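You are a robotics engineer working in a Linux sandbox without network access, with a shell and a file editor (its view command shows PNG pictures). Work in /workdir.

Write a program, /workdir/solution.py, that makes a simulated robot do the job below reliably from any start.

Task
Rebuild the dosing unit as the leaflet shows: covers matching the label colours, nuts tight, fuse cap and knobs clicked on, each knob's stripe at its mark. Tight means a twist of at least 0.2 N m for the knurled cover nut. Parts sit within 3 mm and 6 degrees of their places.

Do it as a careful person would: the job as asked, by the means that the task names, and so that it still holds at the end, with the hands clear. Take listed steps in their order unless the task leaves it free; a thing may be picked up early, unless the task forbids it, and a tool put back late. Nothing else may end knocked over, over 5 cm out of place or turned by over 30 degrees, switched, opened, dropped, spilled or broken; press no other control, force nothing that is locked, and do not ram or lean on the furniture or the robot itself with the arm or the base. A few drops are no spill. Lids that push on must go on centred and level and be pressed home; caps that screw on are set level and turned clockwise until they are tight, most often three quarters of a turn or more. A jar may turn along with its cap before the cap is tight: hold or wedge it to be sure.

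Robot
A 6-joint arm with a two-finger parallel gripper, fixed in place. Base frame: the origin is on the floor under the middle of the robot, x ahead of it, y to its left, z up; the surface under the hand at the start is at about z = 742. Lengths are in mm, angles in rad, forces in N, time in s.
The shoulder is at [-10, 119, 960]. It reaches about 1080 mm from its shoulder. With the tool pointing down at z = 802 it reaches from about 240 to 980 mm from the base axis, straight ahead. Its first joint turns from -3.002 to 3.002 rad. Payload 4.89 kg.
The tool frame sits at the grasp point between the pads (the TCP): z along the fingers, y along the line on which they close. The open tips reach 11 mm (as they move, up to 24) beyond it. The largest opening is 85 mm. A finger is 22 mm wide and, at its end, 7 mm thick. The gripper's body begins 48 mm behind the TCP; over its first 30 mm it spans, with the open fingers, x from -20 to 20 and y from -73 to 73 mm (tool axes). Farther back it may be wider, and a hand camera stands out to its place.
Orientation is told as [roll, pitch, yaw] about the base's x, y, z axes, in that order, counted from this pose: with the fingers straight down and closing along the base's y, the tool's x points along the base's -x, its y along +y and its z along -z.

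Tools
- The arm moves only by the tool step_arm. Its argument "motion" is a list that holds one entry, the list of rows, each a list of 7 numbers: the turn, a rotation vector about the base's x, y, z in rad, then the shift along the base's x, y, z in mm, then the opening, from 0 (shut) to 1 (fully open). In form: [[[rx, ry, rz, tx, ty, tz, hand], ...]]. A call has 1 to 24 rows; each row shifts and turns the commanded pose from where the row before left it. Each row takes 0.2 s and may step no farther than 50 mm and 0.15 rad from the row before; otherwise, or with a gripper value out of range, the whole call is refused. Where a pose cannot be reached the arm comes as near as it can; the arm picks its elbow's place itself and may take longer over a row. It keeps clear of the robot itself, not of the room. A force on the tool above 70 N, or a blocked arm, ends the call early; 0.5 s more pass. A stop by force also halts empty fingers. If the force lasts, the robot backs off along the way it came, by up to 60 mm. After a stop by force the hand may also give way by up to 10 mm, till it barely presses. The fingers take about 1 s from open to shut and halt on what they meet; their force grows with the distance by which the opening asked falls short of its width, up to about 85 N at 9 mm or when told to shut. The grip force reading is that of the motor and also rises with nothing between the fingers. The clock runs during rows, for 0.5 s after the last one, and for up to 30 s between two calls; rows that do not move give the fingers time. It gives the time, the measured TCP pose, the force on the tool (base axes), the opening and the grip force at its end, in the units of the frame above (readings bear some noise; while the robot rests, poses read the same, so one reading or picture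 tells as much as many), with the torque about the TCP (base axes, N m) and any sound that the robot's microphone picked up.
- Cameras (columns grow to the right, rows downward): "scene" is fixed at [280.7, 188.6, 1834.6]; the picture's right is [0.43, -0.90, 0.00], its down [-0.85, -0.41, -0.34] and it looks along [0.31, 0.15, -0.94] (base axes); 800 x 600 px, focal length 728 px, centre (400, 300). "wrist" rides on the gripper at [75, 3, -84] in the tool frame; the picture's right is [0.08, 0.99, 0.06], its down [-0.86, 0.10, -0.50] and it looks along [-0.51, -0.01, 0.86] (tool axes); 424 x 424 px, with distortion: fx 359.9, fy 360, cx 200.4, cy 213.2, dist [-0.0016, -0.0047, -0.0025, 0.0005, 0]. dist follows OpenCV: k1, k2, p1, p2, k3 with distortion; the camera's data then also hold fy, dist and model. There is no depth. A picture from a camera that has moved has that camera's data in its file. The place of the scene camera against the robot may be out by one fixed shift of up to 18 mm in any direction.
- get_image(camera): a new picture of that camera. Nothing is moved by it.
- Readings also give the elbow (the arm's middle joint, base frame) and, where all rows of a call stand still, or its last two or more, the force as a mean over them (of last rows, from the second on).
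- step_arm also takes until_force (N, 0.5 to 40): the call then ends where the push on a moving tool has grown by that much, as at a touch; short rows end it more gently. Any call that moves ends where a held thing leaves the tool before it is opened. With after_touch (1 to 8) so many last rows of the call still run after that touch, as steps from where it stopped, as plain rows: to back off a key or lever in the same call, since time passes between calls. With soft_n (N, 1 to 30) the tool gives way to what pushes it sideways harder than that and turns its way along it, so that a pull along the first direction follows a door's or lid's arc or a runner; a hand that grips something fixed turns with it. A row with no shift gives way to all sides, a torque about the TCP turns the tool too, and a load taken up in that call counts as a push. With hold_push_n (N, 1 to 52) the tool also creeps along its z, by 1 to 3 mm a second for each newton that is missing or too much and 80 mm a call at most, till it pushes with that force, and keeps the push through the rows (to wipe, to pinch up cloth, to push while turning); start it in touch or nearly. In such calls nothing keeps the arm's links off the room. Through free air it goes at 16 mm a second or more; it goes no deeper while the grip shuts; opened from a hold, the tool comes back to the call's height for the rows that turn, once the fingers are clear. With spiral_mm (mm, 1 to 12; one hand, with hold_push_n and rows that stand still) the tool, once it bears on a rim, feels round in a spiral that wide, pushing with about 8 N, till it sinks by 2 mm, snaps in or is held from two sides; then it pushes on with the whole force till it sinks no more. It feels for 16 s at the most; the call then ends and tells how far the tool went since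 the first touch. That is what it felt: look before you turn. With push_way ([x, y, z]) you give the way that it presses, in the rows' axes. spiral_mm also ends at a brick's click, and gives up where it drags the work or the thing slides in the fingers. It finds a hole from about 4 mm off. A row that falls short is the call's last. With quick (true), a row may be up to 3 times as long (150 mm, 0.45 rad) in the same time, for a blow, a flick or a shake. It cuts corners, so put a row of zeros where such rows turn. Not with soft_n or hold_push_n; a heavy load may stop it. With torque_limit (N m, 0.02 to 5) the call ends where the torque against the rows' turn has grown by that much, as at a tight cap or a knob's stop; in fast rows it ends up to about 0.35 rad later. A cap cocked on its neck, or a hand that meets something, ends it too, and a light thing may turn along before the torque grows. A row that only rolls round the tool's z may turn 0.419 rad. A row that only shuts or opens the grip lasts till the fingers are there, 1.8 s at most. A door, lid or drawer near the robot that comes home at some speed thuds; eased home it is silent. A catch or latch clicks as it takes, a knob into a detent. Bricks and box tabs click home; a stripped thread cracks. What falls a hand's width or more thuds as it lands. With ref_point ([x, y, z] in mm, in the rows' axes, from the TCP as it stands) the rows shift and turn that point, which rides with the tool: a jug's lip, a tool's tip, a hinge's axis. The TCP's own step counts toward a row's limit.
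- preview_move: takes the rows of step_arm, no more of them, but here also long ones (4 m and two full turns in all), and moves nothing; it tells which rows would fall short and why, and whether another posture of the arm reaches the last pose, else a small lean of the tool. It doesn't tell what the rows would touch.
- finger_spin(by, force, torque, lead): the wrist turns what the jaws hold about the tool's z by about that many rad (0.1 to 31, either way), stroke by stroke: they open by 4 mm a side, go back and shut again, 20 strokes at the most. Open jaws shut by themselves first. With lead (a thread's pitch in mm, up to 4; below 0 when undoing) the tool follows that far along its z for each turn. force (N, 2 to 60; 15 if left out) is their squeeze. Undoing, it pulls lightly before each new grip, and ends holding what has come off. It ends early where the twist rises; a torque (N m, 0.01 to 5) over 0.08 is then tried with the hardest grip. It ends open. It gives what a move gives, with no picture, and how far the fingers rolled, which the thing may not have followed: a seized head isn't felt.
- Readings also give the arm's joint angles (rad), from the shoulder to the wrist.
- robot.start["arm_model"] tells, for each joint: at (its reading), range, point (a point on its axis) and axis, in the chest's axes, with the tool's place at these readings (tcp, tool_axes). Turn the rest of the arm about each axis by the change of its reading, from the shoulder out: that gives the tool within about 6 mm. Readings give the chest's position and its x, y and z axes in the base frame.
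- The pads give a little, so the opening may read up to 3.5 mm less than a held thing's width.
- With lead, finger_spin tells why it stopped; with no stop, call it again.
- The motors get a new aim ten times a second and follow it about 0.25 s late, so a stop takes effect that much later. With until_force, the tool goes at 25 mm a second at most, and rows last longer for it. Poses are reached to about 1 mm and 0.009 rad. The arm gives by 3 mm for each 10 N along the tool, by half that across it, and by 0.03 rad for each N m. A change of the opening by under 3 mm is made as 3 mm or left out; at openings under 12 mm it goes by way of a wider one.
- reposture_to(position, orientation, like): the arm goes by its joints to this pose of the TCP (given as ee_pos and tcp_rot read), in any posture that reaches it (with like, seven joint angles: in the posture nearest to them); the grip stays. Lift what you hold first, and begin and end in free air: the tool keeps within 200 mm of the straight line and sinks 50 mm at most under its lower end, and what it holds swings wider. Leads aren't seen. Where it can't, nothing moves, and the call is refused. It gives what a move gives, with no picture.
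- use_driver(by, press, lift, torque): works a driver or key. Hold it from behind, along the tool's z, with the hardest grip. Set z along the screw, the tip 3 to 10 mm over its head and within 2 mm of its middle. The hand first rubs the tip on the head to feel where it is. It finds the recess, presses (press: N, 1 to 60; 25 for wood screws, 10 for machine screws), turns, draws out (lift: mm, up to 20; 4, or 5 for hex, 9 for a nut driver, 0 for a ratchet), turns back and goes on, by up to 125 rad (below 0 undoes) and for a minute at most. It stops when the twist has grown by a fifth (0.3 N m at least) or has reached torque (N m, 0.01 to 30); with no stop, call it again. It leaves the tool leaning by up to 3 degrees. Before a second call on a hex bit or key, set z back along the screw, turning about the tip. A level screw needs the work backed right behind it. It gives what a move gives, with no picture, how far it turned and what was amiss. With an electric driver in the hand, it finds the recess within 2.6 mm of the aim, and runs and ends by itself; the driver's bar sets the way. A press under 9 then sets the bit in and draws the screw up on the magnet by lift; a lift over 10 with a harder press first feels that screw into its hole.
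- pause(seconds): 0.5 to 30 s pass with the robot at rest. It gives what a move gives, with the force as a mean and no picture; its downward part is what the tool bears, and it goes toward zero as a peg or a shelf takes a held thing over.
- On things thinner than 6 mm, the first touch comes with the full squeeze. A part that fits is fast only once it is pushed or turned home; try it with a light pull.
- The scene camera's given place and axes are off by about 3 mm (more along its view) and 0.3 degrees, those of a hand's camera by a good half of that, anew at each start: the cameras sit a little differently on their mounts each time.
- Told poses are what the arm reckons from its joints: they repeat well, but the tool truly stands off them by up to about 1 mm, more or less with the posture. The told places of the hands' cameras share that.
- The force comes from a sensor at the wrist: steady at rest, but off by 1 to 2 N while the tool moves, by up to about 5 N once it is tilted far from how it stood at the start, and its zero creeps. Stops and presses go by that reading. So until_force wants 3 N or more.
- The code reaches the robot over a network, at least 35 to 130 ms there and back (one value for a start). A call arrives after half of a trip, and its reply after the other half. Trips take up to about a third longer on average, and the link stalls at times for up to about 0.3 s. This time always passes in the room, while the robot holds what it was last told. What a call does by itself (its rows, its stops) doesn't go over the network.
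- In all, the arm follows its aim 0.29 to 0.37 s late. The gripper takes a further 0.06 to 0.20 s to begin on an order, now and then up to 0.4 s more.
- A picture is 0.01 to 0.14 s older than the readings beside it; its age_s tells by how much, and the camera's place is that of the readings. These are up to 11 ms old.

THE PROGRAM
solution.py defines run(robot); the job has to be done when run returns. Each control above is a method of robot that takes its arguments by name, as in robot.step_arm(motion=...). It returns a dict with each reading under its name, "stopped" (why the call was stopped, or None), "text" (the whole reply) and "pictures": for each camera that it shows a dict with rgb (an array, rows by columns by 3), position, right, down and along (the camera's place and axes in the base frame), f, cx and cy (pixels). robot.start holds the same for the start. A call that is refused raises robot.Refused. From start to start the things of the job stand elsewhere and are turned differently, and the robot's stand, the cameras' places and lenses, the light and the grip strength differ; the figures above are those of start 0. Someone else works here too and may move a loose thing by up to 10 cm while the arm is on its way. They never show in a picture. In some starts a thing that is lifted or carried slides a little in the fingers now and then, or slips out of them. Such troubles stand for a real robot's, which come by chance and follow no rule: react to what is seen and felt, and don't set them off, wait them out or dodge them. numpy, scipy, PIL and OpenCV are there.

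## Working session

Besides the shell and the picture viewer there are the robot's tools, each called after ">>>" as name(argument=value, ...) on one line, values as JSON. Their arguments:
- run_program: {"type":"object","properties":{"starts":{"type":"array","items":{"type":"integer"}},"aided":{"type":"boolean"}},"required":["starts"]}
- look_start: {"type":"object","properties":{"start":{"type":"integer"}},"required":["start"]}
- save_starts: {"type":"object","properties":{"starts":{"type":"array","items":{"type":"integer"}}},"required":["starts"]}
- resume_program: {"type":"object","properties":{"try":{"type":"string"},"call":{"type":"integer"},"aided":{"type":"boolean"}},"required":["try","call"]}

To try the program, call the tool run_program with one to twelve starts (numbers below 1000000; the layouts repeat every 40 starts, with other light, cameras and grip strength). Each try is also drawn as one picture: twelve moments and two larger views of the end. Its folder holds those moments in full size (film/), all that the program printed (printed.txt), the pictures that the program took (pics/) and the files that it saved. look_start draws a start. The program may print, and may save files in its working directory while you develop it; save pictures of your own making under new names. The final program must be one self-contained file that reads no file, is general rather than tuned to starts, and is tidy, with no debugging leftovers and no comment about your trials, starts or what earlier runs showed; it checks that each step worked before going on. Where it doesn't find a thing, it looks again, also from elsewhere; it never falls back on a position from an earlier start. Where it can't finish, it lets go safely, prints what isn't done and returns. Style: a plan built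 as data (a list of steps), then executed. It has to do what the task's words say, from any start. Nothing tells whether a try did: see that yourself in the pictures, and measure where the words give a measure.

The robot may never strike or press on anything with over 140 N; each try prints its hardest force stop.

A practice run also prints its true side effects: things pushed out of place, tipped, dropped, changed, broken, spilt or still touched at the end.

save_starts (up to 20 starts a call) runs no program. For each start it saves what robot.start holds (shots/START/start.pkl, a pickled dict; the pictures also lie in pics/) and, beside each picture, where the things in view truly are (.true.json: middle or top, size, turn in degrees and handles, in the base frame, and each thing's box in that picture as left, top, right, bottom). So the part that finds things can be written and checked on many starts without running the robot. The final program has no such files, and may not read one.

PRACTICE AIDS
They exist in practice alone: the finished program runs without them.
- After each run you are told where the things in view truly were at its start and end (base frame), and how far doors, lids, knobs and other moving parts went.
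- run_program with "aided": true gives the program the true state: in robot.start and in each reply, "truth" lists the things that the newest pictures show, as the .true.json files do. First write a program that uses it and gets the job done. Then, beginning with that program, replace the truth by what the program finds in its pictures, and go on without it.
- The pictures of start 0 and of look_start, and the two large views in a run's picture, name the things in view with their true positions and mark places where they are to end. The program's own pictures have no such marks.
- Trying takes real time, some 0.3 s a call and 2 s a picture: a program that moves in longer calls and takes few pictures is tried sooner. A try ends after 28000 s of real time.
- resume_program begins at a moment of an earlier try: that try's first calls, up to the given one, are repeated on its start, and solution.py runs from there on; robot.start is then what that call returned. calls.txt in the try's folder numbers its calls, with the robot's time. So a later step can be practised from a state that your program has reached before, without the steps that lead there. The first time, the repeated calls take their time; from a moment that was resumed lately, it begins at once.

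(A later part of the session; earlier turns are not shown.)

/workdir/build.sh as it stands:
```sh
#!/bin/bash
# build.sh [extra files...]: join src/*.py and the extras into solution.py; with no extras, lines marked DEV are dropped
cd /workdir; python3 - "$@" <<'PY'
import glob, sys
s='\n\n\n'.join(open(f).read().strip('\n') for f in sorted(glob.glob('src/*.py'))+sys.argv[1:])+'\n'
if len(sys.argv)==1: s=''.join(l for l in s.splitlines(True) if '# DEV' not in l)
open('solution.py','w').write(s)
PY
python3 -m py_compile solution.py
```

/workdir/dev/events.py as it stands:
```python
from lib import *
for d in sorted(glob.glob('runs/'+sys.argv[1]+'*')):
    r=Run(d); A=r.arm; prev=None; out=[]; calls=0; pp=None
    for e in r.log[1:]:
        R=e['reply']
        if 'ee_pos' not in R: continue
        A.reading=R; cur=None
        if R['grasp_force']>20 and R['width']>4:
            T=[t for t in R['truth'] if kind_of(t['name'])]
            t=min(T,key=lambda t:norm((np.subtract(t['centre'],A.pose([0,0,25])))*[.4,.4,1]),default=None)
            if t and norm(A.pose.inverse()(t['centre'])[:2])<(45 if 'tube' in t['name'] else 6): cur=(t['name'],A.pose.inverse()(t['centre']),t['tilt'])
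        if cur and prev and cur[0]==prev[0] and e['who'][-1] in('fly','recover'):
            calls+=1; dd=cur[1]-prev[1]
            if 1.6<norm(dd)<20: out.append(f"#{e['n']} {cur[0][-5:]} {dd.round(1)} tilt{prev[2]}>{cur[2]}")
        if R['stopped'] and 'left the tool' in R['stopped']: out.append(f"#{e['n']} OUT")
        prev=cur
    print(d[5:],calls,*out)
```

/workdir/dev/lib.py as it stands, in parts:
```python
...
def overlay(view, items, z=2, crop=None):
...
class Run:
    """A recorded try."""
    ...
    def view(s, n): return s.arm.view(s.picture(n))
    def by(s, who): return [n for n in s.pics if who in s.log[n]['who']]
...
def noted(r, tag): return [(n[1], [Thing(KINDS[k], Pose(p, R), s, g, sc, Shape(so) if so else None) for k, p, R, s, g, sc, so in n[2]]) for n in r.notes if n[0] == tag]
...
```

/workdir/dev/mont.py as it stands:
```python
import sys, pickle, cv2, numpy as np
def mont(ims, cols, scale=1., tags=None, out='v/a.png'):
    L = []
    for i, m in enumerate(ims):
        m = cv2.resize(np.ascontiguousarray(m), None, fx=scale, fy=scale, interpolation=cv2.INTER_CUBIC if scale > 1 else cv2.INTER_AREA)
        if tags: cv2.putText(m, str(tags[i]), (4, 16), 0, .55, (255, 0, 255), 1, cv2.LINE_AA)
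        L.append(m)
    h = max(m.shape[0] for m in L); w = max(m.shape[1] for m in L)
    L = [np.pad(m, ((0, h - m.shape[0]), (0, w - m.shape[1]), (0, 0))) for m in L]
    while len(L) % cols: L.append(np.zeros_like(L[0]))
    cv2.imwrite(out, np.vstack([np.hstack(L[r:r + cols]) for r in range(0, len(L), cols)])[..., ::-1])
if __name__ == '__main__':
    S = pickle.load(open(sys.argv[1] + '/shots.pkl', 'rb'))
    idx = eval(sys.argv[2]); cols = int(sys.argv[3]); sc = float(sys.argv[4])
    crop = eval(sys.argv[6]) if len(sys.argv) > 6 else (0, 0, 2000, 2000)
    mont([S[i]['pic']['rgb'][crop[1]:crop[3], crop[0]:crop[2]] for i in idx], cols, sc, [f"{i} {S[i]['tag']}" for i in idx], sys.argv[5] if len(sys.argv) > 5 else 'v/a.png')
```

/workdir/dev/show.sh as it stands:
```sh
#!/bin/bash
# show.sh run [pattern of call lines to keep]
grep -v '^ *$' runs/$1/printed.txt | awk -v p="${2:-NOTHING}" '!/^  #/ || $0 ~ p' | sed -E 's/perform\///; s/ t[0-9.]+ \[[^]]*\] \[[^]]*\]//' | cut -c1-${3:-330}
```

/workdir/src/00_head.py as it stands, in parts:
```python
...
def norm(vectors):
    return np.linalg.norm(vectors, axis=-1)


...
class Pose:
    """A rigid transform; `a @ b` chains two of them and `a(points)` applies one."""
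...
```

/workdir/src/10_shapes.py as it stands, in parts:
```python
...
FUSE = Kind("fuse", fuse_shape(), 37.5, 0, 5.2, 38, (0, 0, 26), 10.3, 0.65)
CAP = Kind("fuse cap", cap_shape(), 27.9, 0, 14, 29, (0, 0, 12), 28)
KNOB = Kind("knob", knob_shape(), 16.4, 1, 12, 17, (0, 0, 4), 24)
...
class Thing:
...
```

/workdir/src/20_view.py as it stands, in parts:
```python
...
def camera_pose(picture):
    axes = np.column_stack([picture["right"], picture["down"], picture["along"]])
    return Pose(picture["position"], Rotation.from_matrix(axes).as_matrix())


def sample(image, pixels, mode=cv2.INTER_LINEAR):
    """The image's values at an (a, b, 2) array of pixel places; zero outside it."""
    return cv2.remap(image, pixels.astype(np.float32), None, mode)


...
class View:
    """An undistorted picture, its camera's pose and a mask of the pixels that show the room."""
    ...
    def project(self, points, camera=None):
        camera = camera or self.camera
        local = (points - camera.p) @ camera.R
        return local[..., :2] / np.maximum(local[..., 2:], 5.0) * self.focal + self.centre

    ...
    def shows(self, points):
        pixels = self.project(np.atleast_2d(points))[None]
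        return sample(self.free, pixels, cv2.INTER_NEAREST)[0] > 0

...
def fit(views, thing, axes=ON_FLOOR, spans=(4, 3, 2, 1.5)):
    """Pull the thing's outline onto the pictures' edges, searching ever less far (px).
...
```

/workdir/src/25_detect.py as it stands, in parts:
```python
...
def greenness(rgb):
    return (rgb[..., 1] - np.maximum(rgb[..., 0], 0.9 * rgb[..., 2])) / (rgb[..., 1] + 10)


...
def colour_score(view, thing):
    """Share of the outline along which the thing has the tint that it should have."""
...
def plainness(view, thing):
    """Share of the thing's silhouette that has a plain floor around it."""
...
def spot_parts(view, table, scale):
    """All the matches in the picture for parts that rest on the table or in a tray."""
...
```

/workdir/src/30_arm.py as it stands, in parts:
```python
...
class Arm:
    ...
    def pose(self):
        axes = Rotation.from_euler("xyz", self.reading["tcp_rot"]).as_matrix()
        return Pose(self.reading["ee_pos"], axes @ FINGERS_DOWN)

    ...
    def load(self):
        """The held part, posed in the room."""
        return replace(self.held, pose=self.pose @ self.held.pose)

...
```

```bash
cd /workdir && sed -i 's/CAP = Kind("fuse cap", cap_shape(), 27.9, 0, 14, 29, (0, 0, 12), 28)/CAP = Kind("fuse cap", cap_shape(), 27.9, 0, 14, 28, (0, 0, 12), 28, 0.5)/' src/10_shapes.py && ./build.sh dev/wrap.py
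```

```text
(no output)
```

>>> run_program(starts=[1000,1002,1004,1015,1037], aided=true)

```text
start 1000: the program ran to its end; ended at 1066 s after 460 calls; force stops 0; side effects: none; picture: runs/014_start1000/film.png
truly, at the start (base frame, mm): white dosing unit middle [569.0, 346.0, 787.0], turned 67.0 degrees; cream squeeze tube middle [781.0, 129.0, 756.0], turned 43.0 degrees; orange roller hub middle [569.0, 561.0, 759.0], turned -30.0 degrees; red pump cover middle [692.0, 624.0, 757.0], turned 149.0 degrees; cream squeeze tube middle [566.0, 635.0, 757.0], turned -162.0 degrees; orange roller hub middle [451.0, 752.0, 759.0], turned -56.0 degrees; blue pump cover middle [585.0, 759.0, 757.0], turned 27.0 degrees; cream squeeze tube middle [710.0, 78.0, 756.0], turned -73.0 degrees; orange roller hub middle [834.0, 32.0, 759.0], turned 54.0 degrees; yellow pump cover middle [683.0, 733.0, 757.0], turned -120.0 degrees; ceramic fuse middle [548.0, -94.0, 760.0], turned 4.0 degrees; knurled cover nut middle [478.0, 677.0, 753.0], turned -57.0 degrees; knurled cover nut middle [473.0, 617.0, 753.0], turned -80.0 degrees; black speed knob middle [738.0, 12.0, 754.0], turned -103.0 degrees; knurled cover nut middle [482.0, 576.0, 753.0], turned -21.0 degrees; knurled cover nut middle [566.0, 98.0, 753.0], turned 152.0 degrees
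truly, at the end (base frame, mm): white dosing unit middle [569.0, 346.0, 787.0], turned 68.0 degrees; cream squeeze tube middle [551.0, 354.0, 811.0], turned 68.0 degrees; red pump cover middle [505.0, 272.0, 826.0], turned 68.0 degrees; cream squeeze tube middle [586.0, 440.0, 811.0], turned 68.0 degrees; blue pump cover middle [540.0, 358.0, 826.0], turned 68.0 degrees; cream squeeze tube middle [515.0, 268.0, 811.0], turned 68.0 degrees; yellow pump cover middle [575.0, 444.0, 826.0], turned -113.0 degrees; knurled cover nut middle [611.0, 471.0, 827.0], turned 36.0 degrees; knurled cover nut middle [540.0, 417.0, 834.0], turned -57.0 degrees; black speed knob middle [655.0, 411.0, 808.0], turned 69.0 degrees; knurled cover nut middle [575.0, 385.0, 834.0], turned 2.0 degrees; knurled cover nut middle [469.0, 245.0, 834.0], turned 159.0 degrees; black speed knob middle [619.0, 325.0, 808.0], turned 67.0 degrees; knurled cover nut middle [540.0, 299.0, 834.0], turned 107.0 degrees; knurled cover nut middle [505.0, 331.0, 834.0], turned 170.0 degrees; black speed knob middle [583.0, 239.0, 808.0], turned 67.0 degrees

start 1002: the program ran to its end; ended at 300 s after 119 calls; force stops 0; side effects: none; picture: runs/014_start1002/film.png
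truly, at the start (base frame, mm): white dosing unit middle [643.0, 274.0, 788.0], turned -20.0 degrees; cream squeeze tube middle [775.0, 715.0, 759.0], turned 93.0 degrees; orange roller hub middle [673.0, 540.0, 761.0], turned -5.0 degrees; red pump cover middle [663.0, 728.0, 759.0], turned -128.0 degrees; cream squeeze tube middle [838.0, 32.0, 759.0], turned -41.0 degrees; orange roller hub middle [555.0, 731.0, 761.0], turned -31.0 degrees; blue pump cover middle [762.0, 573.0, 759.0], turned -119.0 degrees; cream squeeze tube middle [705.0, 57.0, 759.0], turned -64.0 degrees; orange roller hub middle [814.0, -65.0, 761.0], turned -177.0 degrees; yellow pump cover middle [664.0, 630.0, 759.0], turned 40.0 degrees; ceramic fuse middle [633.0, -86.0, 766.0], turned -123.0 degrees; knurled cover nut middle [578.0, 636.0, 755.0], turned -67.0 degrees; knurled cover nut middle [568.0, 584.0, 755.0], turned -178.0 degrees; black speed knob middle [754.0, -5.0, 756.0], turned 14.0 degrees; knurled cover nut middle [603.0, 543.0, 755.0], turned -171.0 degrees; knurled cover nut middle [536.0, 80.0, 751.0], turned -58.0 degrees
truly, at the end (base frame, mm): white dosing unit middle [643.0, 274.0, 788.0], turned -20.0 degrees; cream squeeze tube middle [775.0, 715.0, 759.0], turned 93.0 degrees; orange roller hub middle [673.0, 540.0, 761.0], turned -5.0 degrees; red pump cover middle [663.0, 728.0, 759.0], turned -128.0 degrees; cream squeeze tube middle [565.0, 322.0, 811.0], turned -20.0 degrees; orange roller hub middle [555.0, 731.0, 761.0], turned -31.0 degrees; blue pump cover middle [762.0, 573.0, 759.0], turned -119.0 degrees; cream squeeze tube middle [649.0, 292.0, 811.0], turned -20.0 degrees; orange roller hub middle [814.0, -65.0, 761.0], turned -177.0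 degrees; yellow pump cover middle [664.0, 630.0, 759.0], turned 40.0 degrees; ceramic fuse middle [633.0, -86.0, 766.0], turned -123.0 degrees; knurled cover nut middle [578.0, 636.0, 755.0], turned -67.0 degrees; knurled cover nut middle [568.0, 584.0, 755.0], turned -178.0 degrees; black speed knob middle [754.0, -5.0, 756.0], turned 14.0 degrees; knurled cover nut middle [603.0, 543.0, 755.0], turned -171.0 degrees; knurled cover nut middle [536.0, 80.0, 751.0], turned -58.0 degrees

start 1004: the program ran to its end; ended at 531 s after 243 calls; force stops 0; side effects: none; picture: runs/014_start1004/film.png
truly, at the start (base frame, mm): white dosing unit middle [456.0, 396.0, 797.0], turned -2.0 degrees; cream squeeze tube middle [500.0, 789.0, 764.0], turned -55.0 degrees; orange roller hub middle [515.0, 587.0, 767.0], turned -174.0 degrees; red pump cover middle [730.0, 200.0, 764.0], turned 162.0 degrees; cream squeeze tube middle [510.0, 668.0, 764.0], turned 142.0 degrees; orange roller hub middle [393.0, 797.0, 767.0], turned -127.0 degrees; blue pump cover middle [638.0, 638.0, 764.0], turned -81.0 degrees; cream squeeze tube middle [625.0, 177.0, 764.0], turned -51.0 degrees; orange roller hub middle [770.0, 92.0, 767.0], turned 16.0 degrees; yellow pump cover middle [621.0, 775.0, 764.0], turned -30.0 degrees; ceramic fuse middle [576.0, 24.0, 773.0], turned 151.0 degrees; knurled cover nut middle [424.0, 716.0, 760.0], turned 68.0 degrees; knurled cover nut middle [389.0, 645.0, 760.0], turned 44.0 degrees; black speed knob middle [660.0, 108.0, 762.0], turned 124.0 degrees; knurled cover nut middle [401.0, 593.0, 760.0], turned -140.0 degrees; knurled cover nut middle [549.0, 197.0, 760.0], turned 37.0 degrees
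truly, at the end (base frame, mm): white dosing unit middle [455.0, 396.0, 797.0], turned -2.0 degrees; cream squeeze tube middle [557.0, 414.0, 823.0], turned -3.0 degrees; red pump cover middle [356.0, 433.0, 840.0], turned 178.0 degrees; cream squeeze tube middle [456.0, 418.0, 823.0], turned -2.0 degrees; blue pump cover middle [456.0, 429.0, 840.0], turned -3.0 degrees; cream squeeze tube middle [355.0, 421.0, 823.0], turned -3.0 degrees; yellow pump cover middle [557.0, 426.0, 840.0], turned -2.0 degrees; ceramic fuse middle [576.0, 24.0, 773.0], turned 151.0 degrees; knurled cover nut middle [424.0, 716.0, 760.0], turned 68.0 degrees; knurled cover nut middle [389.0, 645.0, 760.0], turned 44.0 degrees; black speed knob middle [660.0, 108.0, 762.0], turned 124.0 degrees; knurled cover nut middle [401.0, 593.0, 760.0], turned -140.0 degrees; knurled cover nut middle [549.0, 197.0, 760.0], turned 37.0 degrees; black speed knob middle [678.0, 40.0, 762.0], turned 70.0 degrees; knurled cover nut middle [549.0, 91.0, 760.0], turned -118.0 degrees; knurled cover nut middle [483.0, 66.0, 760.0], turned -88.0 degrees

start 1015: the program ran to its end; ended at 1421 s after 593 calls; force stops 0; side effects: dosing fuse is still touched; picture: runs/014_start1015/film.png
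truly, at the start (base frame, mm): white dosing unit middle [744.0, 151.0, 782.0], turned 166.0 degrees; cream squeeze tube middle [952.0, 563.0, 751.0], turned -81.0 degrees; orange roller hub middle [824.0, 389.0, 753.0], turned 42.0 degrees; red pump cover middle [701.0, -91.0, 751.0], turned 53.0 degrees; cream squeeze tube middle [861.0, 468.0, 751.0], turned 163.0 degrees; orange roller hub middle [764.0, 604.0, 753.0], turned 27.0 degrees; blue pump cover middle [952.0, 425.0, 751.0], turned 101.0 degrees; cream squeeze tube middle [794.0, -131.0, 751.0], turned 120.0 degrees; orange roller hub middle [777.0, -215.0, 754.0], turned -70.0 degrees; yellow pump cover middle [853.0, 577.0, 751.0], turned -27.0 degrees; ceramic fuse middle [537.0, -180.0, 759.0], turned 111.0 degrees; knurled cover nut middle [755.0, 548.0, 747.0], turned 100.0 degrees; knurled cover nut middle [771.0, 461.0, 747.0], turned 55.0 degrees; black speed knob middle [700.0, -167.0, 749.0], turned -146.0 degrees; knurled cover nut middle [774.0, 411.0, 747.0], turned -102.0 degrees; knurled cover nut middle [525.0, -29.0, 743.0], turned -165.0 degrees
truly, at the end (base frame, mm): white dosing unit middle [744.0, 151.0, 782.0], turned 166.0 degrees; cream squeeze tube middle [647.0, 154.0, 807.0], turned 166.0 degrees; red pump cover middle [829.0, 98.0, 822.0], turned -14.0 degrees; cream squeeze tube middle [739.0, 131.0, 807.0], turned 167.0 degrees; blue pump cover middle [737.0, 121.0, 822.0], turned -14.0 degrees; cream squeeze tube middle [831.0, 109.0, 807.0], turned 166.0 degrees; yellow pump cover middle [644.0, 143.0, 822.0], turned -14.0 degrees; ceramic fuse middle [775.0, 179.0, 987.0], turned 158.0 degrees; knurled cover nut middle [611.0, 175.0, 823.0], turned 74.0 degrees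; knurled cover nut middle [703.0, 152.0, 829.0], turned 72.0 degrees; knurled cover nut middle [677.0, 112.0, 829.0], turned -100.0 degrees; knurled cover nut middle [769.0, 89.0, 829.0], turned -148.0 degrees; black speed knob middle [696.0, -252.0, 749.0], turned -102.0 degrees; knurled cover nut middle [862.0, 67.0, 829.0], turned -90.0 degrees; knurled cover nut middle [796.0, 129.0, 829.0], turned 149.0 degrees; grey fuse cap middle [772.0, -288.0, 755.0], turned -4.0 degrees

start 1037: the program ran to its end; ended at 1143 s after 445 calls; force stops 4, the hardest at 112 N; side effects: faucet leaflet was pushed out of place; picture: runs/014_start1037/film.png
truly, at the start (base frame, mm): white dosing unit middle [485.0, 348.0, 790.0], turned 164.0 degrees; cream squeeze tube middle [637.0, 700.0, 761.0], turned -15.0 degrees; orange roller hub middle [531.0, 606.0, 763.0], turned 81.0 degrees; red pump cover middle [635.0, 791.0, 761.0], turned 171.0 degrees; cream squeeze tube middle [531.0, 692.0, 761.0], turned 19.0 degrees; orange roller hub middle [428.0, 772.0, 763.0], turned -179.0 degrees; blue pump cover middle [495.0, 783.0, 761.0], turned 92.0 degrees; cream squeeze tube middle [637.0, 114.0, 760.0], turned -28.0 degrees; orange roller hub middle [738.0, 41.0, 763.0], turned -82.0 degrees; yellow pump cover middle [741.0, 127.0, 760.0], turned 114.0 degrees; ceramic fuse middle [443.0, -105.0, 751.0], turned -97.0 degrees; knurled cover nut middle [440.0, 718.0, 757.0], turned -139.0 degrees; knurled cover nut middle [439.0, 675.0, 757.0], turned -131.0 degrees; black speed knob middle [675.0, 56.0, 758.0], turned -37.0 degrees; knurled cover nut middle [439.0, 610.0, 757.0], turned 167.0 degrees; knurled cover nut middle [512.0,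 71.0, 757.0], turned -178.0 degrees
truly, at the end (base frame, mm): white dosing unit middle [483.0, 347.0, 790.0], turned 164.0 degrees; cream squeeze tube middle [391.0, 353.0, 813.0], turned 164.0 degrees; red pump cover middle [563.0, 293.0, 829.0], turned 165.0 degrees; cream squeeze tube middle [479.0, 328.0, 813.0], turned 164.0 degrees; blue pump cover middle [476.0, 318.0, 829.0], turned -16.0 degrees; cream squeeze tube middle [566.0, 303.0, 813.0], turned 164.0 degrees; yellow pump cover middle [388.0, 343.0, 829.0], turned 164.0 degrees; ceramic fuse middle [443.0, -105.0, 751.0], turned -97.0 degrees; knurled cover nut middle [418.0, 311.0, 835.0], turned -138.0 degrees; knurled cover nut middle [445.0, 349.0, 835.0], turned 173.0 degrees; black speed knob middle [675.0, 56.0, 758.0], turned -37.0 degrees; knurled cover nut middle [506.0, 286.0, 835.0], turned -178.0 degrees; knurled cover nut middle [593.0, 262.0, 835.0], turned -178.0 degrees; black speed knob middle [657.0, 7.0, 758.0], turned 28.0 degrees; knurled cover nut middle [357.0, 374.0, 829.0], turned 127.0 degrees; knurled cover nut middle [532.0, 324.0, 835.0], turned 115.0 degrees
```

```bash
cd /workdir && cat > dev/brief.py <<'E'
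import sys,re,glob
# brief.py prefix : one line per run and kind; heights at touch (T) and at the tap (^)
for d in sorted(glob.glob('runs/'+sys.argv[1]+'*')):
    out=''; last=None
    for l in open(d+'/printed.txt'):
        l=l.rstrip(); v=[float(x) for x in re.findall(r'-?\d+\.\d*(?:e[-+]\d+)?',l)]
        if l.startswith('====='):
            k=l.split('[')[0].split()[-1]; out+=(' |' if k==last else f'\n {k}:'); last=k
        elif l.startswith('touch'): out+=f' T{v[2]:.1f}'
        elif l.startswith('top at'): out+=f' ^{v[0]:.1f}'+('s' if 'snap' in l else '')
        elif l.startswith('pressed'): out+=f' P{l.split()[1]}'+('s' if 'snap' in l else '')
        elif l.startswith('spun'): out+=f' @{v[2]:.1f}'
        elif l.startswith('check'): out+=f' <{v[-1]:.0f}deg'
        elif l.startswith('set down'): out+=' restood'
        elif l.startswith('held') and (abs(v[3])>.5 or v[0]<.45): out+=f' slid{v[3]:.1f}({v[0]})'
        elif l.startswith(('SETBACK','LOST','FAILED','ALL','Trace','real','Not done','Done','Setback')): out+=f' [{l[:75]}]'
    print(d[5:],out)
E
python3 dev/brief.py 014; python3 dev/events.py 014
```

```text
014_start1000 
 tube: T8.5 T8.5 T-0.3 ^-0.8 | T0.0 ^-0.7 | T14.1 T8.2 T-0.4 ^-0.6
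 hub: [SETBACK the hub is no longer where it was] T-0.6 ^-1.4 | T-0.1 ^-1.2 | T0.1 ^-1.2
 cover: T-0.8 ^-1.3 | restood T-0.1 ^-1.1 | restood T0.1 ^-1.0
 nut: T6.3 | T6.4 | T6.3 | T6.1 | T6.3 | T5.8 @2.7 @3.2 @3.1 ^-1.2
 fuse: T20.8 T23.1 T22.0 T21.7 T21.1 T3.1 ^-1.2
 cap: T2.3 ^1.7 P25 P40 P52s ^0.4s
 knob: T1.4 ^0.3 P25 P40 P52s ^-1.0s <-1deg | T7.5 T8.9 T7.7 T0.9 ^0.1 P25 P40 P52s ^-0.8s <1deg | T1.3 ^0.2 P25 P40s ^-0.9s <0deg [ALL DONE] [real 1213 cpu 115]
014_start1002 
 tube: T0.1 ^0.1 | T-0.1 ^0.0 | [SETBACK the fingers met something beside the tube] [SETBACK the fingers met something beside the tube] [SETBACK the fingers met something beside the tube] [SETBACK the fingers met something beside the tube] [FAILED it failed four times] [real 291 cpu 68]
014_start1004 
 tube: T16.4 T12.6 T12.9 T15.6 T-0.1 ^0.1 | slid5.9(0.61) T0.8 ^0.1 | T0.2 ^0.3
 hub: T0.1 ^-0.5 | T10.8 T11.1 T0.7 ^-0.6 | T0.4 ^-0.4
 cover: T0.2 ^-0.3 | T-0.2 ^-0.5 | restood T-0.2 ^-0.3
 nut: [SETBACK the fingers met something beside the nut] [SETBACK the fingers met something beside the nut] [SETBACK the fingers met something beside the nut] [SETBACK the fingers met something beside the nut] [FAILED it failed four times] [real 497 cpu 88]
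014_start1015 
 tube: T0.2 ^-0.1 | restood T0.1 ^0.0 | restood T-0.0 ^-0.1
 hub: T-0.2 ^-0.6 | restood T0.0 ^-0.6 | T0.3 ^-0.4
 cover: T-0.2 ^-0.6 | restood T-0.2 ^-0.7 | restood T-0.2 ^-0.7
 nut: T5.9 | T5.6 | T5.9 | T5.5 | T6.3 | T6.2 @2.1 @2.9 @4.9 ^-0.4
 fuse: T21.4 T22.1 T21.6 T22.1 T22.4 T22.1 T22.4 T22.2 T22.2 T22.2 T22.4 T22.2 T22.4 T22.1 T22.1 T22.2 T22.1 [SETBACK the fuse did not go in] T20.7 T22.4 T22.3 T22.3 T21.0 T22.1 T21.6 T22.2 T23.7 T22.2 T22.3 T22.3 T22.2 T22.2 T23.7 T22.1 T22.6 [SETBACK the fuse did not go in] T20.9 T22.4 T22.2 T21.9 T22.6 T22.1 T22.6 T23.2 T23.1 T22.2 T22.4 T22.2 T22.1 T22.6 T22.6 T22.4 T22.9 [SETBACK the fuse did not go in] T21.8 T22.1 T21.7 T22.4 T21.9 T22.3 T22.2 T22.4 T22.7 T22.4 T22.7 T22.2 T22.4 T22.2 T22.4 T22.3 T22.4 [SETBACK the fuse did not go in] [FAILED it failed four times] [real 1616 cpu 216]
014_start1037 
 tube: T0.1 ^0.1 | T0.1 ^0.1 | T-0.4 ^0.1
 hub: T-0.0 ^-0.5 | T-0.1 ^-0.4 | T6.3 ^-0.3
 cover: restood T-0.2 ^-0.4 | T0.1 ^-0.3 | T0.1 ^-0.3
 nut: T5.1 | T5.3 | T5.2 | T5.4 | T5.8 | T4.4 @3.5 @3.3 @5.3 ^-0.5
 fuse: [SETBACK the arm was stopped: stopped in row 6: the force on the tool passed] [SETBACK the arm was stopped: stopped in row 6: the force on the tool passed] [SETBACK the arm was stopped: stopped in row 5: the force on the tool passed] [SETBACK the arm was stopped: stopped in row 5: the force on the tool passed] [FAILED it failed four times] [real 1105 cpu 253]
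014_start1000 18
014_start1002 2
014_start1004 10 #67  tube [0.7 1.5 5.8] tilt0>0
014_start1015 27
014_start1037 16
```

```bash
cd /workdir && dev/show.sh 014_start1002 'pick' 170 | tail -12 | head -8; dev/show.sh 014_start1004 'pick' 170 | tail -11 | head -8; grep -B3 -m1 'SETBACK the arm' runs/014_start1037/printed.txt | cut -c1-250; cat > dev/t.py <<'E'
from lib import *
L=[]
for d in ('014_start1002','014_start1004'):
    r=Run('runs/'+d); n,t=noted(r,'pregrasp')[-1]; L.append(overlay(r.view(n),t,1)); print(n,t[0].pose.p,r.table,[ (e['reply']['ee_pos'],e['reply']['contact_force']) for e in r.log[n+1:n+3]])
r=Run('runs/014_start1015'); n,t=[x for x in noted(r,'hover') if x[1][0].kind is FUSE][0]; L.append(overlay(r.view(n),t,2,106))
r=Run('runs/014_start1037')
for n in r.by('sweep'):
    v=r.view(n); p=np.array([443,-105,751.])
    if v.shows(p)[0] and len(L)<6:
        P=[q for q in spot_parts(v,r.table,r.scale) if norm(q.middle-p)<30]; print(n,[(q.kind.name,q.upright,round(q.score,2),round(colour_score(v,q),2),round(plainness(v,q),2),round(fit([v],q)[0].score,2)) for q in P])
        L.append(overlay(v,sorted(P,key=lambda q:-q.score)[:1] or [Thing(FUSE,Pose(p))],4,53))
mont(L,3)
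E
python3 dev/t.py
```

```text
locate tube 0.73 [764.02 714.93 748.22] [(0.72, array([764.32, 715.05, 748.22]))]
locate tube 0.72 [764.32 715.05 748.22] [(0.74, array([764.04, 714.98, 748.22]))]
grasp 29.0 lean -1.0471975511965976 gaps [50.0, 8.8, 50.0]
  #110 pick/fly 24  F[-1.4, -4.2, -0.1] Mz-0.17 w50.4/0.0 {'hardest press of base, trunk or arm so far': '31 N', 'stops so far': '3'}
  #111 pick/fly 3  F[-1.1, -4.1, 0.7] Mz-0.13 w50.4/0.1 {'hardest press of base, trunk or arm so far': '31 N', 'stops so far': '3'}
  #112 restand/pick get_image
pregrasp 0.79 [-0.15 -0.71  0.  ] 0.6
  #113 restand/pick 4  F[-1.0, -4.1, -0.3] Mz-0.12 w20.4/0.1 {'the forearm leant on something, up to 20 N': '', 'hardest press of base, trunk or arm so far': '31 N', 'sto
SETBACK the fingers met something beside the nut
locate nut 0.86 [482.58  65.55 752.6 ] [(0.83, array([482.46,  65.55, 752.6 ]))]
grasp 27.1 lean 0.0 gaps [27.6, 1.0, 12.4]
  #236 pick/fly 16  F[-0.3, 0.1, 1.0] Mz0.01 w50.4/0.0 
  #237 take/pick get_image
pregrasp 0.81 [0.3  0.24 0.  ] -1.6
  #238 take/pick 4  F[0.0, -0.4, 0.4] Mz0.0 w32.4/0.1 
  #239 take/pick 6 {'until_force': 8} F[-0.1, 0.3, 1.3] Mz0.02 w32.4/0.4 {'stopped in row 6': 'TOUCH'}
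  #415 locate/look get_image
locate fuse 0.73 [871.61 222.04 750.73] []
  #416 look/fly 6  t1085.8 [944.9, 265.2, 901.7] [0.016, -0.16, 0.333] F[-2.5, -1.4, 5.2] Mz0.1 w84.7/0.0 {'stops so far': '1, the hardest at 97 N', 'stopped in row 6': 'the force on the tool passed its limit at 97 N (the readings are from after the 
SETBACK the arm was stopped: stopped in row 6: the force on the tool passed its limit at 97 N (the readings are from after the stop); the commanded pose is now the measured one
112 [763.89 714.27 748.22] 744.2230385495151 [([813.6, 656.5, 799.0], [-1.0, -4.1, -0.3]), ([815.3, 666.0, 797.2], [-1.6, -4.2, 0.0])]
237 [482.76  65.78 752.6 ] 748.5994816150555 [([482.8, 65.3, 809.0], [0.0, -0.4, 0.4]), ([483.4, 65.8, 786.2], [-0.1, 0.3, 1.3])]
26 [('knob', True, 0.44, 1.0, 0.8, 0.4), ('fuse', False, 0.77, 1.0, 0.56, 0.86)]
277 [('knob', True, 0.44, 1.0, 0.8, 0.45), ('fuse', False, 0.53, 1.0, 0.53, 0.64)]
283 [('knob', True, 0.31, 1.0, 0.79, 0.35), ('fuse', False, 0.56, 1.0, 0.22, 0.87)]
```

View /workdir/v/a.png

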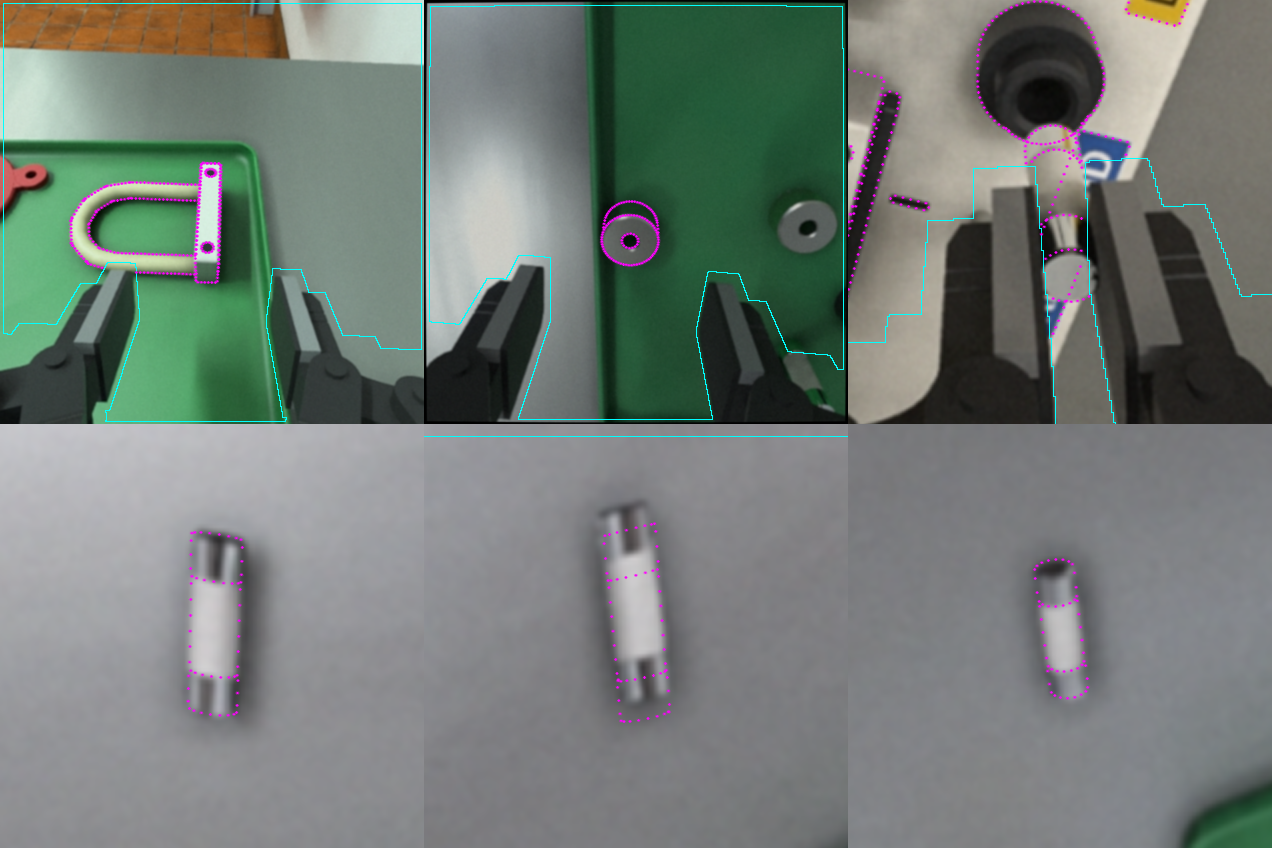

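```bash
cd /workdir && cat > dev/t.py <<'E'
from lib import *
L=[];tags=[]
for s in eval(sys.argv[1]):
    st=pickle.load(open(f'shots/{s}/start.pkl','rb')); p=st['pictures']['scene']; v=View(p,camera_pose(p))
    y,x=np.meshgrid(np.arange(1000,-600,-5.),np.arange(1250,50,-5.)); G=np.dstack([x,y,0*x+742])
    im=np.clip(sample(v.rgb,v.project(G)),0,255); g=ndimage.binary_opening(greenness(im)>.25,np.ones((6,6))); im=im.astype(np.uint8)
    pts=np.vstack([np.argwhere(g)[:,::-1],[[200,238]]]).astype(np.int32); cv2.polylines(im,[cv2.convexHull(pts)],True,(255,0,255))
    L.append(im); tags.append(s)
mont(L,4,1,tags)
E
python3 dev/t.py "[0,1,2,3,4,5,6,7,8,10,12,15,21,28,33,37]"
```

```text
(no output)
```

View /workdir/v/a.png

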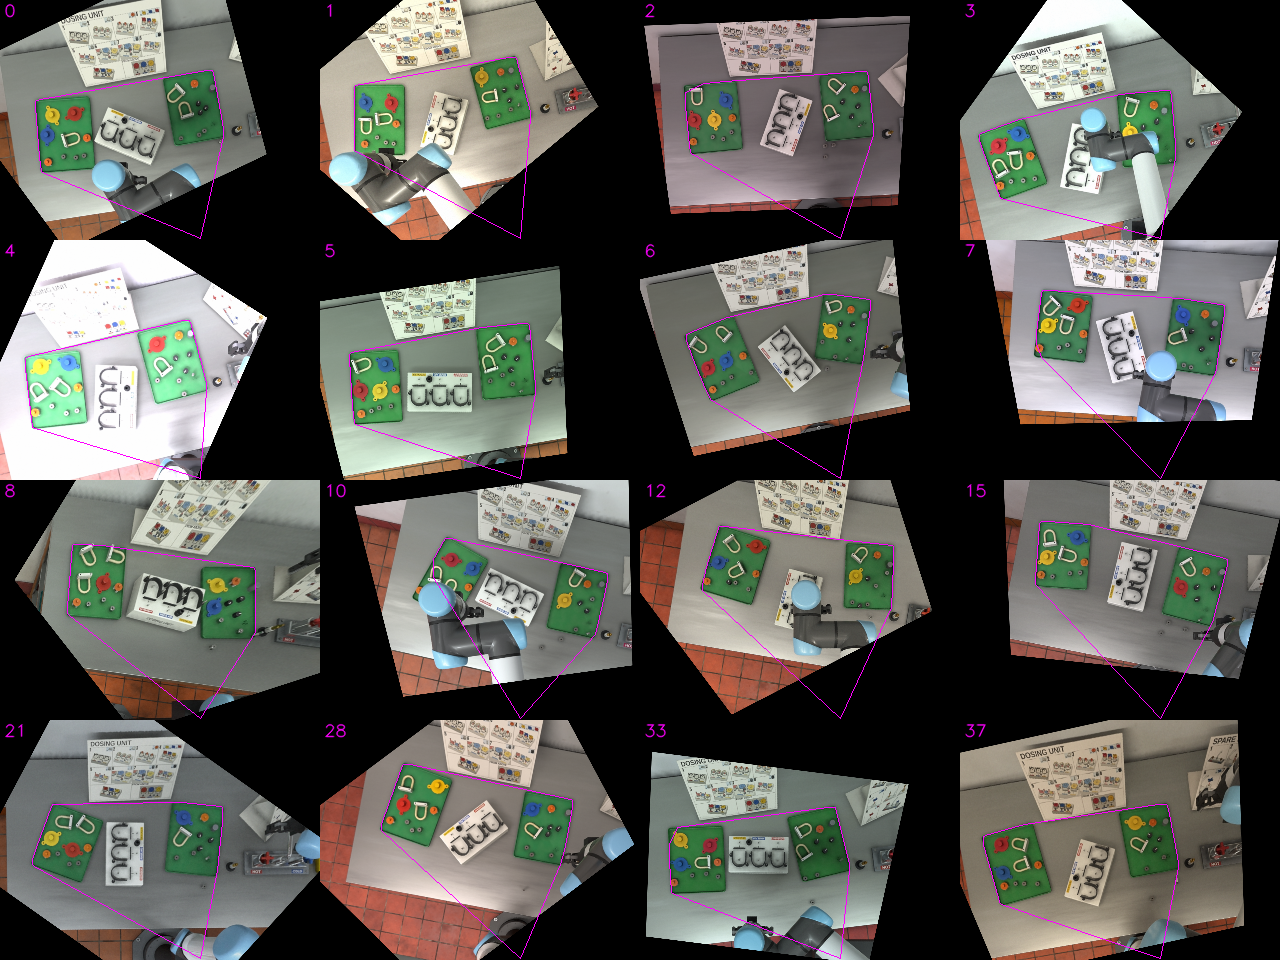

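```bash
cd /workdir && dev/show.sh 014_start1015 | sed -n '/= fuse/,$p' | grep -E '^(slide|held|unit|touch|pregr)' | sed -E 's/ +/ /g' | sed -n '1,11p;22,31p'; dev/show.sh 014_start1000 | sed -n '/= fuse /,/= fuse cap/p' | grep -E '^(slide|held|unit|touch|pregr)' | sed -E 's/ +/ /g' | head -10;  sed -n '/= fuse/,$p' runs/014_start1015/printed.txt | grep -m3 -E 'insert' | cut -c1-220
```

```text
pregrasp 0.79 [0.37 0.14 0. ] -0.7
slide fits [(0.81, -0.5), (0.8, -0.5), (0.33, 1.5), (0.56, 8.0), (0.56, 8.0), (0.37, 12.1)]
held 0.8 [-0.38 -0.24 -0. ] 0.0
unit 0.59 [-0.2 -0.09 0. ] 0.06
touch at [ 0.3 -0.39 21.45] -0.1 [ 2.2 -0.3 -0.5]
touch at [ 1.59 0. 22.05] -0.1 [ 0.8 -0.4 0.8]
touch at [ 0.79 0.9 21.55] -0.1 [ 1.7 -0.6 -0.3]
touch at [-0.01 1.4 22.15] -0.1 [ 1.6 -0.4 0.6]
touch at [-0.91 -0.3 22.35] -0.2 [ 1.5 -0.8 1.1]
touch at [-0.11 -1.2 22.05] -0.2 [1.4 0.3 0.8]
touch at [ 0.89 -1.1 22.35] -0.1 [ 1.4 -0.2 0.9]
slide fits [(0.71, 0.2), (0.5, -0.8), (0.71, 0.2), (0.59, 8.9), (0.59, 8.9), (0.58, 9.0)]
held 0.73 [ 0.15 0.04 -0. ] 0.0
unit 0.59 [0.2 0.19 0. ] -0.01
touch at [ 0.1 -0.29 20.72] -0.0 [ 2.8 -0.4 -2.6]
touch at [ 1.6 -0.01 22.42] -0.0 [ 0.8 -0.6 1.1]
touch at [ 0.5 1.19 22.32] -0.0 [ 1.4 -1. 0.8]
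touch at [-0.1 1.29 22.32] -0.0 [ 1.6 -1. 0.2]
touch at [-0.6 0.01 21.02] -0.0 [ 2.5 -0.4 -1.9]
touch at [-0.1 -1.41 22.12] -0.0 [ 1.4 -0.6 0.3]
touch at [ 0.79 -0.31 21.62] -0.0 [ 2.1 -0.3 0. ]
pregrasp 0.8 [0.07 0.34 0. ] 0.8
slide fits [(0.74, 0.5), (0.69, 0.5), (0.74, 0.5), (0.49, 8.7), (0.49, 8.7), (0.48, 8.7)]
held 0.69 [ 0.39 -0.67 -0. ] 0.0
unit 0.54 [-0.02 0.62 0. ] -0.1
touch at [-0.42 -0.77 20.84] -0.2 [ 0.1 -0.8 0.9]
touch at [ 1.98 0.13 23.14] -0.2 [0.5 1.1 0.4]
touch at [ 0.38 0.13 22.04] -0.2 [-0.1 -0.9 0.8]
touch at [-0.42 0.03 21.74] -0.2 [ 0.5 -0.5 0.2]
touch at [-0.59 -0.63 21.14] -0.2 [ 1.9 -1.4 -0.6]
touch at [-0.42 -0.97 3.14] -0.2 [ 0.8 0. -4. ]
  #442 insert/carry 5  t1180.8 [709.7, 216.3, 874.1] [0.002, -0.004, 0.113] F[1.3, -0.7, 0.4] Mz0.01 w10.1/72.4 
  #443 insert/carry 16 {'until_force': 7} t1182.7 [710.3, 216.0, 867.6] [0.0, -0.006, 0.115] F[2.2, -0.3, -0.5] Mz0.0 w10.1/72.2 {'stopped in row 6': 'TOUCH'}
  #444 insert/carry 4  t1184.3 [711.0, 216.9, 871.9] [0.002, -0.004, 0.113] F[1.0, -0.4, 0.0] Mz-0.01 w10.1/73.4 
```

```bash
cd /workdir && cat > solution.py <<'E'
import numpy as np
def run(robot):
    def go(rows, **k):
        r = robot.step_arm(motion=[rows], **k)
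        t = [t for t in r['truth'] if 'ceramic' in t['name']]
        print(k, r['ee_pos'], r['contact_force'], r['moment'], r['width'], r.get('heard', ''), bool(r['stopped']), [(u['centre'], u['tilt']) for u in t])
    go([[0, 0, 0, 0, 0, -2.5, 0]] * 16, until_force=7)
    for i in range(14): go([[0, 0, 0, 0, 0, -1.5, 0], [0] * 7, [0] * 7])
    go([[0, 0, 0, 0, 0, 2, 0], [0] * 7, [0] * 7])
    go([[0, 0, 0, 0, 0, 0, 0.25]])
    go([[0, 0, 0, 0, 0, 0, 0.25]] * 4)
E
```

```text
(no output)
```

>>> resume_program(try="014_start1015", call=442, aided=true)

```text
start 1015: the program ran to its end; ended at 1207 s after 18 calls; force stops 0; side effects: the hand isn't clear of dosing fuse; picture: runs/015_start1015/film.png
truly, at the start (base frame, mm): white dosing unit middle [744.0, 151.0, 782.0], turned 166.0 degrees; cream squeeze tube middle [952.0, 563.0, 751.0], turned -81.0 degrees; orange roller hub middle [824.0, 389.0, 753.0], turned 42.0 degrees; red pump cover middle [701.0, -91.0, 751.0], turned 53.0 degrees; cream squeeze tube middle [861.0, 468.0, 751.0], turned 163.0 degrees; orange roller hub middle [764.0, 604.0, 753.0], turned 27.0 degrees; blue pump cover middle [952.0, 425.0, 751.0], turned 101.0 degrees; cream squeeze tube middle [794.0, -131.0, 751.0], turned 120.0 degrees; orange roller hub middle [777.0, -215.0, 754.0], turned -70.0 degrees; yellow pump cover middle [853.0, 577.0, 751.0], turned -27.0 degrees; ceramic fuse middle [537.0, -180.0, 759.0], turned 111.0 degrees; knurled cover nut middle [755.0, 548.0, 747.0], turned 100.0 degrees; knurled cover nut middle [771.0, 461.0, 747.0], turned 55.0 degrees; black speed knob middle [700.0, -167.0, 749.0], turned -146.0 degrees; knurled cover nut middle [774.0, 411.0, 747.0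], turned -102.0 degrees; knurled cover nut middle [525.0, -29.0, 743.0], turned -165.0 degrees
truly, at the end (base frame, mm): white dosing unit middle [744.0, 151.0, 782.0], turned 166.0 degrees; cream squeeze tube middle [647.0, 154.0, 807.0], turned 166.0 degrees; red pump cover middle [829.0, 98.0, 822.0], turned -14.0 degrees; cream squeeze tube middle [739.0, 131.0, 807.0], turned 167.0 degrees; blue pump cover middle [737.0, 121.0, 822.0], turned -14.0 degrees; cream squeeze tube middle [831.0, 109.0, 807.0], turned 166.0 degrees; yellow pump cover middle [644.0, 143.0, 822.0], turned -14.0 degrees; ceramic fuse middle [711.0, 216.0, 827.0], turned 154.0 degrees; knurled cover nut middle [611.0, 175.0, 823.0], turned 74.0 degrees; knurled cover nut middle [703.0, 152.0, 829.0], turned 72.0 degrees; black speed knob middle [700.0, -167.0, 749.0], turned -146.0 degrees; knurled cover nut middle [769.0, 89.0, 829.0], turned -148.0 degrees; black speed knob middle [696.0, -252.0, 749.0], turned -102.0 degrees; knurled cover nut middle [862.0, 67.0, 829.0], turned -90.0 degrees; knurled cover nut middle [796.0, 129.0, 829.0], turned 149.0 degrees; black speed knob middle [639.0, -170.0, 749.0], turned 10.0 degrees
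{'until_force': 7} [710.3, 216.5, 865.7] [3.7, -0.7, -4.5] [0.15, 0.08, 0.01] 10.1  True [([711.0, 216.0, 834.0], 0)]
{} [710.3, 216.6, 865.7] [1.4, -0.8, -3.3] [0.09, 0.15, 0.01] 10.1  False [([711.0, 216.0, 834.0], 0)]
{} [710.3, 216.6, 865.7] [0.9, -0.7, 2.4] [0.07, 0.19, 0.01] 10.1  False [([711.0, 216.0, 834.0], 0)]
{} [710.3, 216.6, 865.7] [0.0, -0.9, 4.9] [0.11, 0.15, 0.01] 10.1  False [([711.0, 216.0, 834.0], 0)]
{} [710.4, 216.6, 865.6] [-0.3, -0.5, 8.6] [0.04, 0.24, 0.01] 10.1  False [([711.0, 216.0, 834.0], 0)]
{} [710.4, 216.6, 865.6] [-1.2, -0.9, 10.7] [0.06, 0.23, 0.03] 10.1  False [([711.0, 216.0, 834.0], 0)]
{} [710.4, 216.6, 865.6] [-1.5, -0.9, 12.9] [0.05, 0.29, 0.02] 10.1  False [([711.0, 216.0, 834.0], 0)]
{} [710.5, 216.3, 864.9] [-1.0, -1.1, 15.6] [0.09, 0.34, 0.01] 10.1  False [([711.0, 216.0, 833.0], 0)]
{} [711.2, 216.5, 863.6] [-1.1, -0.8, 16.5] [0.05, 0.28, 0.01] 10.1  False [([711.0, 216.0, 832.0], 0)]
{} [711.0, 216.4, 863.1] [0.6, 0.1, 17.3] [0.01, 0.16, 0.02] 10.1  False [([711.0, 216.0, 831.0], 0)]
{} [710.9, 216.3, 863.1] [0.3, 0.1, 20.4] [0.01, 0.19, 0.02] 10.1  False [([711.0, 216.0, 831.0], 0)]
{} [710.9, 216.3, 863.1] [0.0, 0.1, 22.4] [0.0, 0.25, 0.02] 10.1  False [([711.0, 216.0, 831.0], 0)]
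{} [710.8, 216.4, 861.9] [-1.3, -0.1, 24.3] [0.0, 0.16, 0.01] 10.1  False [([711.0, 216.0, 830.0], 0)]
{} [711.0, 216.5, 860.6] [-1.9, -1.9, 24.5] [-0.06, 0.29, 0.0] 10.1  False [([711.0, 216.0, 829.0], 0)]
{} [710.9, 216.5, 859.0] [-1.6, -0.3, 24.8] [0.0, 0.25, 0.02] 10.1  False [([711.0, 216.0, 827.0], 0)]
{} [710.9, 216.5, 858.9] [-0.3, -0.5, 20.2] [0.07, 0.22, 0.02] 10.1  False [([711.0, 216.0, 827.0], 0)]
{} [710.9, 216.5, 858.9] [1.0, 0.0, 0.0] [0.0, 0.15, 0.01] 21.6  False [([711.0, 216.0, 827.0], 0)]
{} [710.9, 216.5, 858.9] [0.7, -0.5, 0.0] [0.06, 0.09, 0.01] 21.6  False [([711.0, 216.0, 827.0], 0)]
```

```bash
cd /workdir && python3 - <<'E'
import re,glob,numpy as np
for d,yaw in (('014_start1000',67.5),('014_start1004',-2),('014_start1037',164)):
    c,s=np.cos(np.radians(yaw)),np.sin(np.radians(yaw))
    for blk in open(f'runs/{d}/printed.txt').read().split('===== ')[1:]:
        T=[[float(x) for x in re.findall(r'-?\d+\.\d*(?:e[-+]\d+)?',l)] for l in blk.splitlines() if l.startswith('touch')]
        if (len(T)>1 or T and T[0][2]>3 and blk[:3]=='hub') and blk[:4]!='fuse':
            print(d[-4:],blk[:4],*[re.sub(' +',' ',l) for l in blk.splitlines() if l.startswith(('held','unit'))])
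            print('    ',*[f"({c*v[0]+s*v[1]:.1f},{-s*v[0]+c*v[1]:.1f},{v[3]}°)→{v[2]:.1f} F{v[6]}" for v in T])
E
```

```text
1000 tube held 0.67 [ 0.79 -0.01 0. ] 0.5 unit 0.87 [-0.09 -0.26 0. ] -0.04
     (0.9,-0.6,0.2°)→8.5 F2.2 (0.7,-1.7,0.2°)→8.5 F-0.2 (0.8,-0.5,0.2°)→-0.3 F1.1
1000 tube held 0.73 [ 0.59 -0.28 -0. ] -0.8 unit 0.82 [-0.33 0.19 0. ] 0.0
     (0.4,0.5,0.0°)→14.1 F-0.5 (0.1,-1.2,-0.0°)→8.2 F0.9 (1.2,0.1,0.0°)→-0.4 F1.3
1000 knob held 0.77 [-0.23 -0.39 -0. ] -0.6 unit 0.57 [-0.02 -0.21 0. ] 0.14
     (-0.1,0.3,-0.5°)→7.5 F0.5 (0.7,-1.3,-0.5°)→8.9 F1.0 (0.4,0.1,-0.5°)→7.7 F0.5 (0.3,0.7,-0.5°)→0.9 F1.2
1004 tube held 0.6 [ 0.75 -0.46 -0. ] 0.8 unit 0.82 [ 0.06 -0.46 0. ] 0.04
     (-0.4,0.5,-0.2°)→16.4 F1.5 (1.9,0.7,0.3°)→12.6 F0.9 (1.1,1.2,-0.2°)→12.9 F0.2 (-0.2,1.1,-0.2°)→15.6 F0.8 (-1.4,0.0,-0.2°)→-0.1 F1.2
1004 hub  held 0.56 [ 0.09 -0.5 -0. ] 0.0 unit 0.54 [0.19 0.59 0. ] 0.01
     (-0.1,-0.5,0.3°)→10.8 F0.8 (0.0,-0.4,4.9°)→11.1 F1.2 (-0.1,-0.2,-5.1°)→0.7 F1.4
1037 hub  held 0.61 [-0.02 -0.33 -0. ] 0.0 unit 0.74 [ 0.22 -0.24 0. ] -0.05
     (0.1,0.4,-0.0°)→6.3 F-4.5
```

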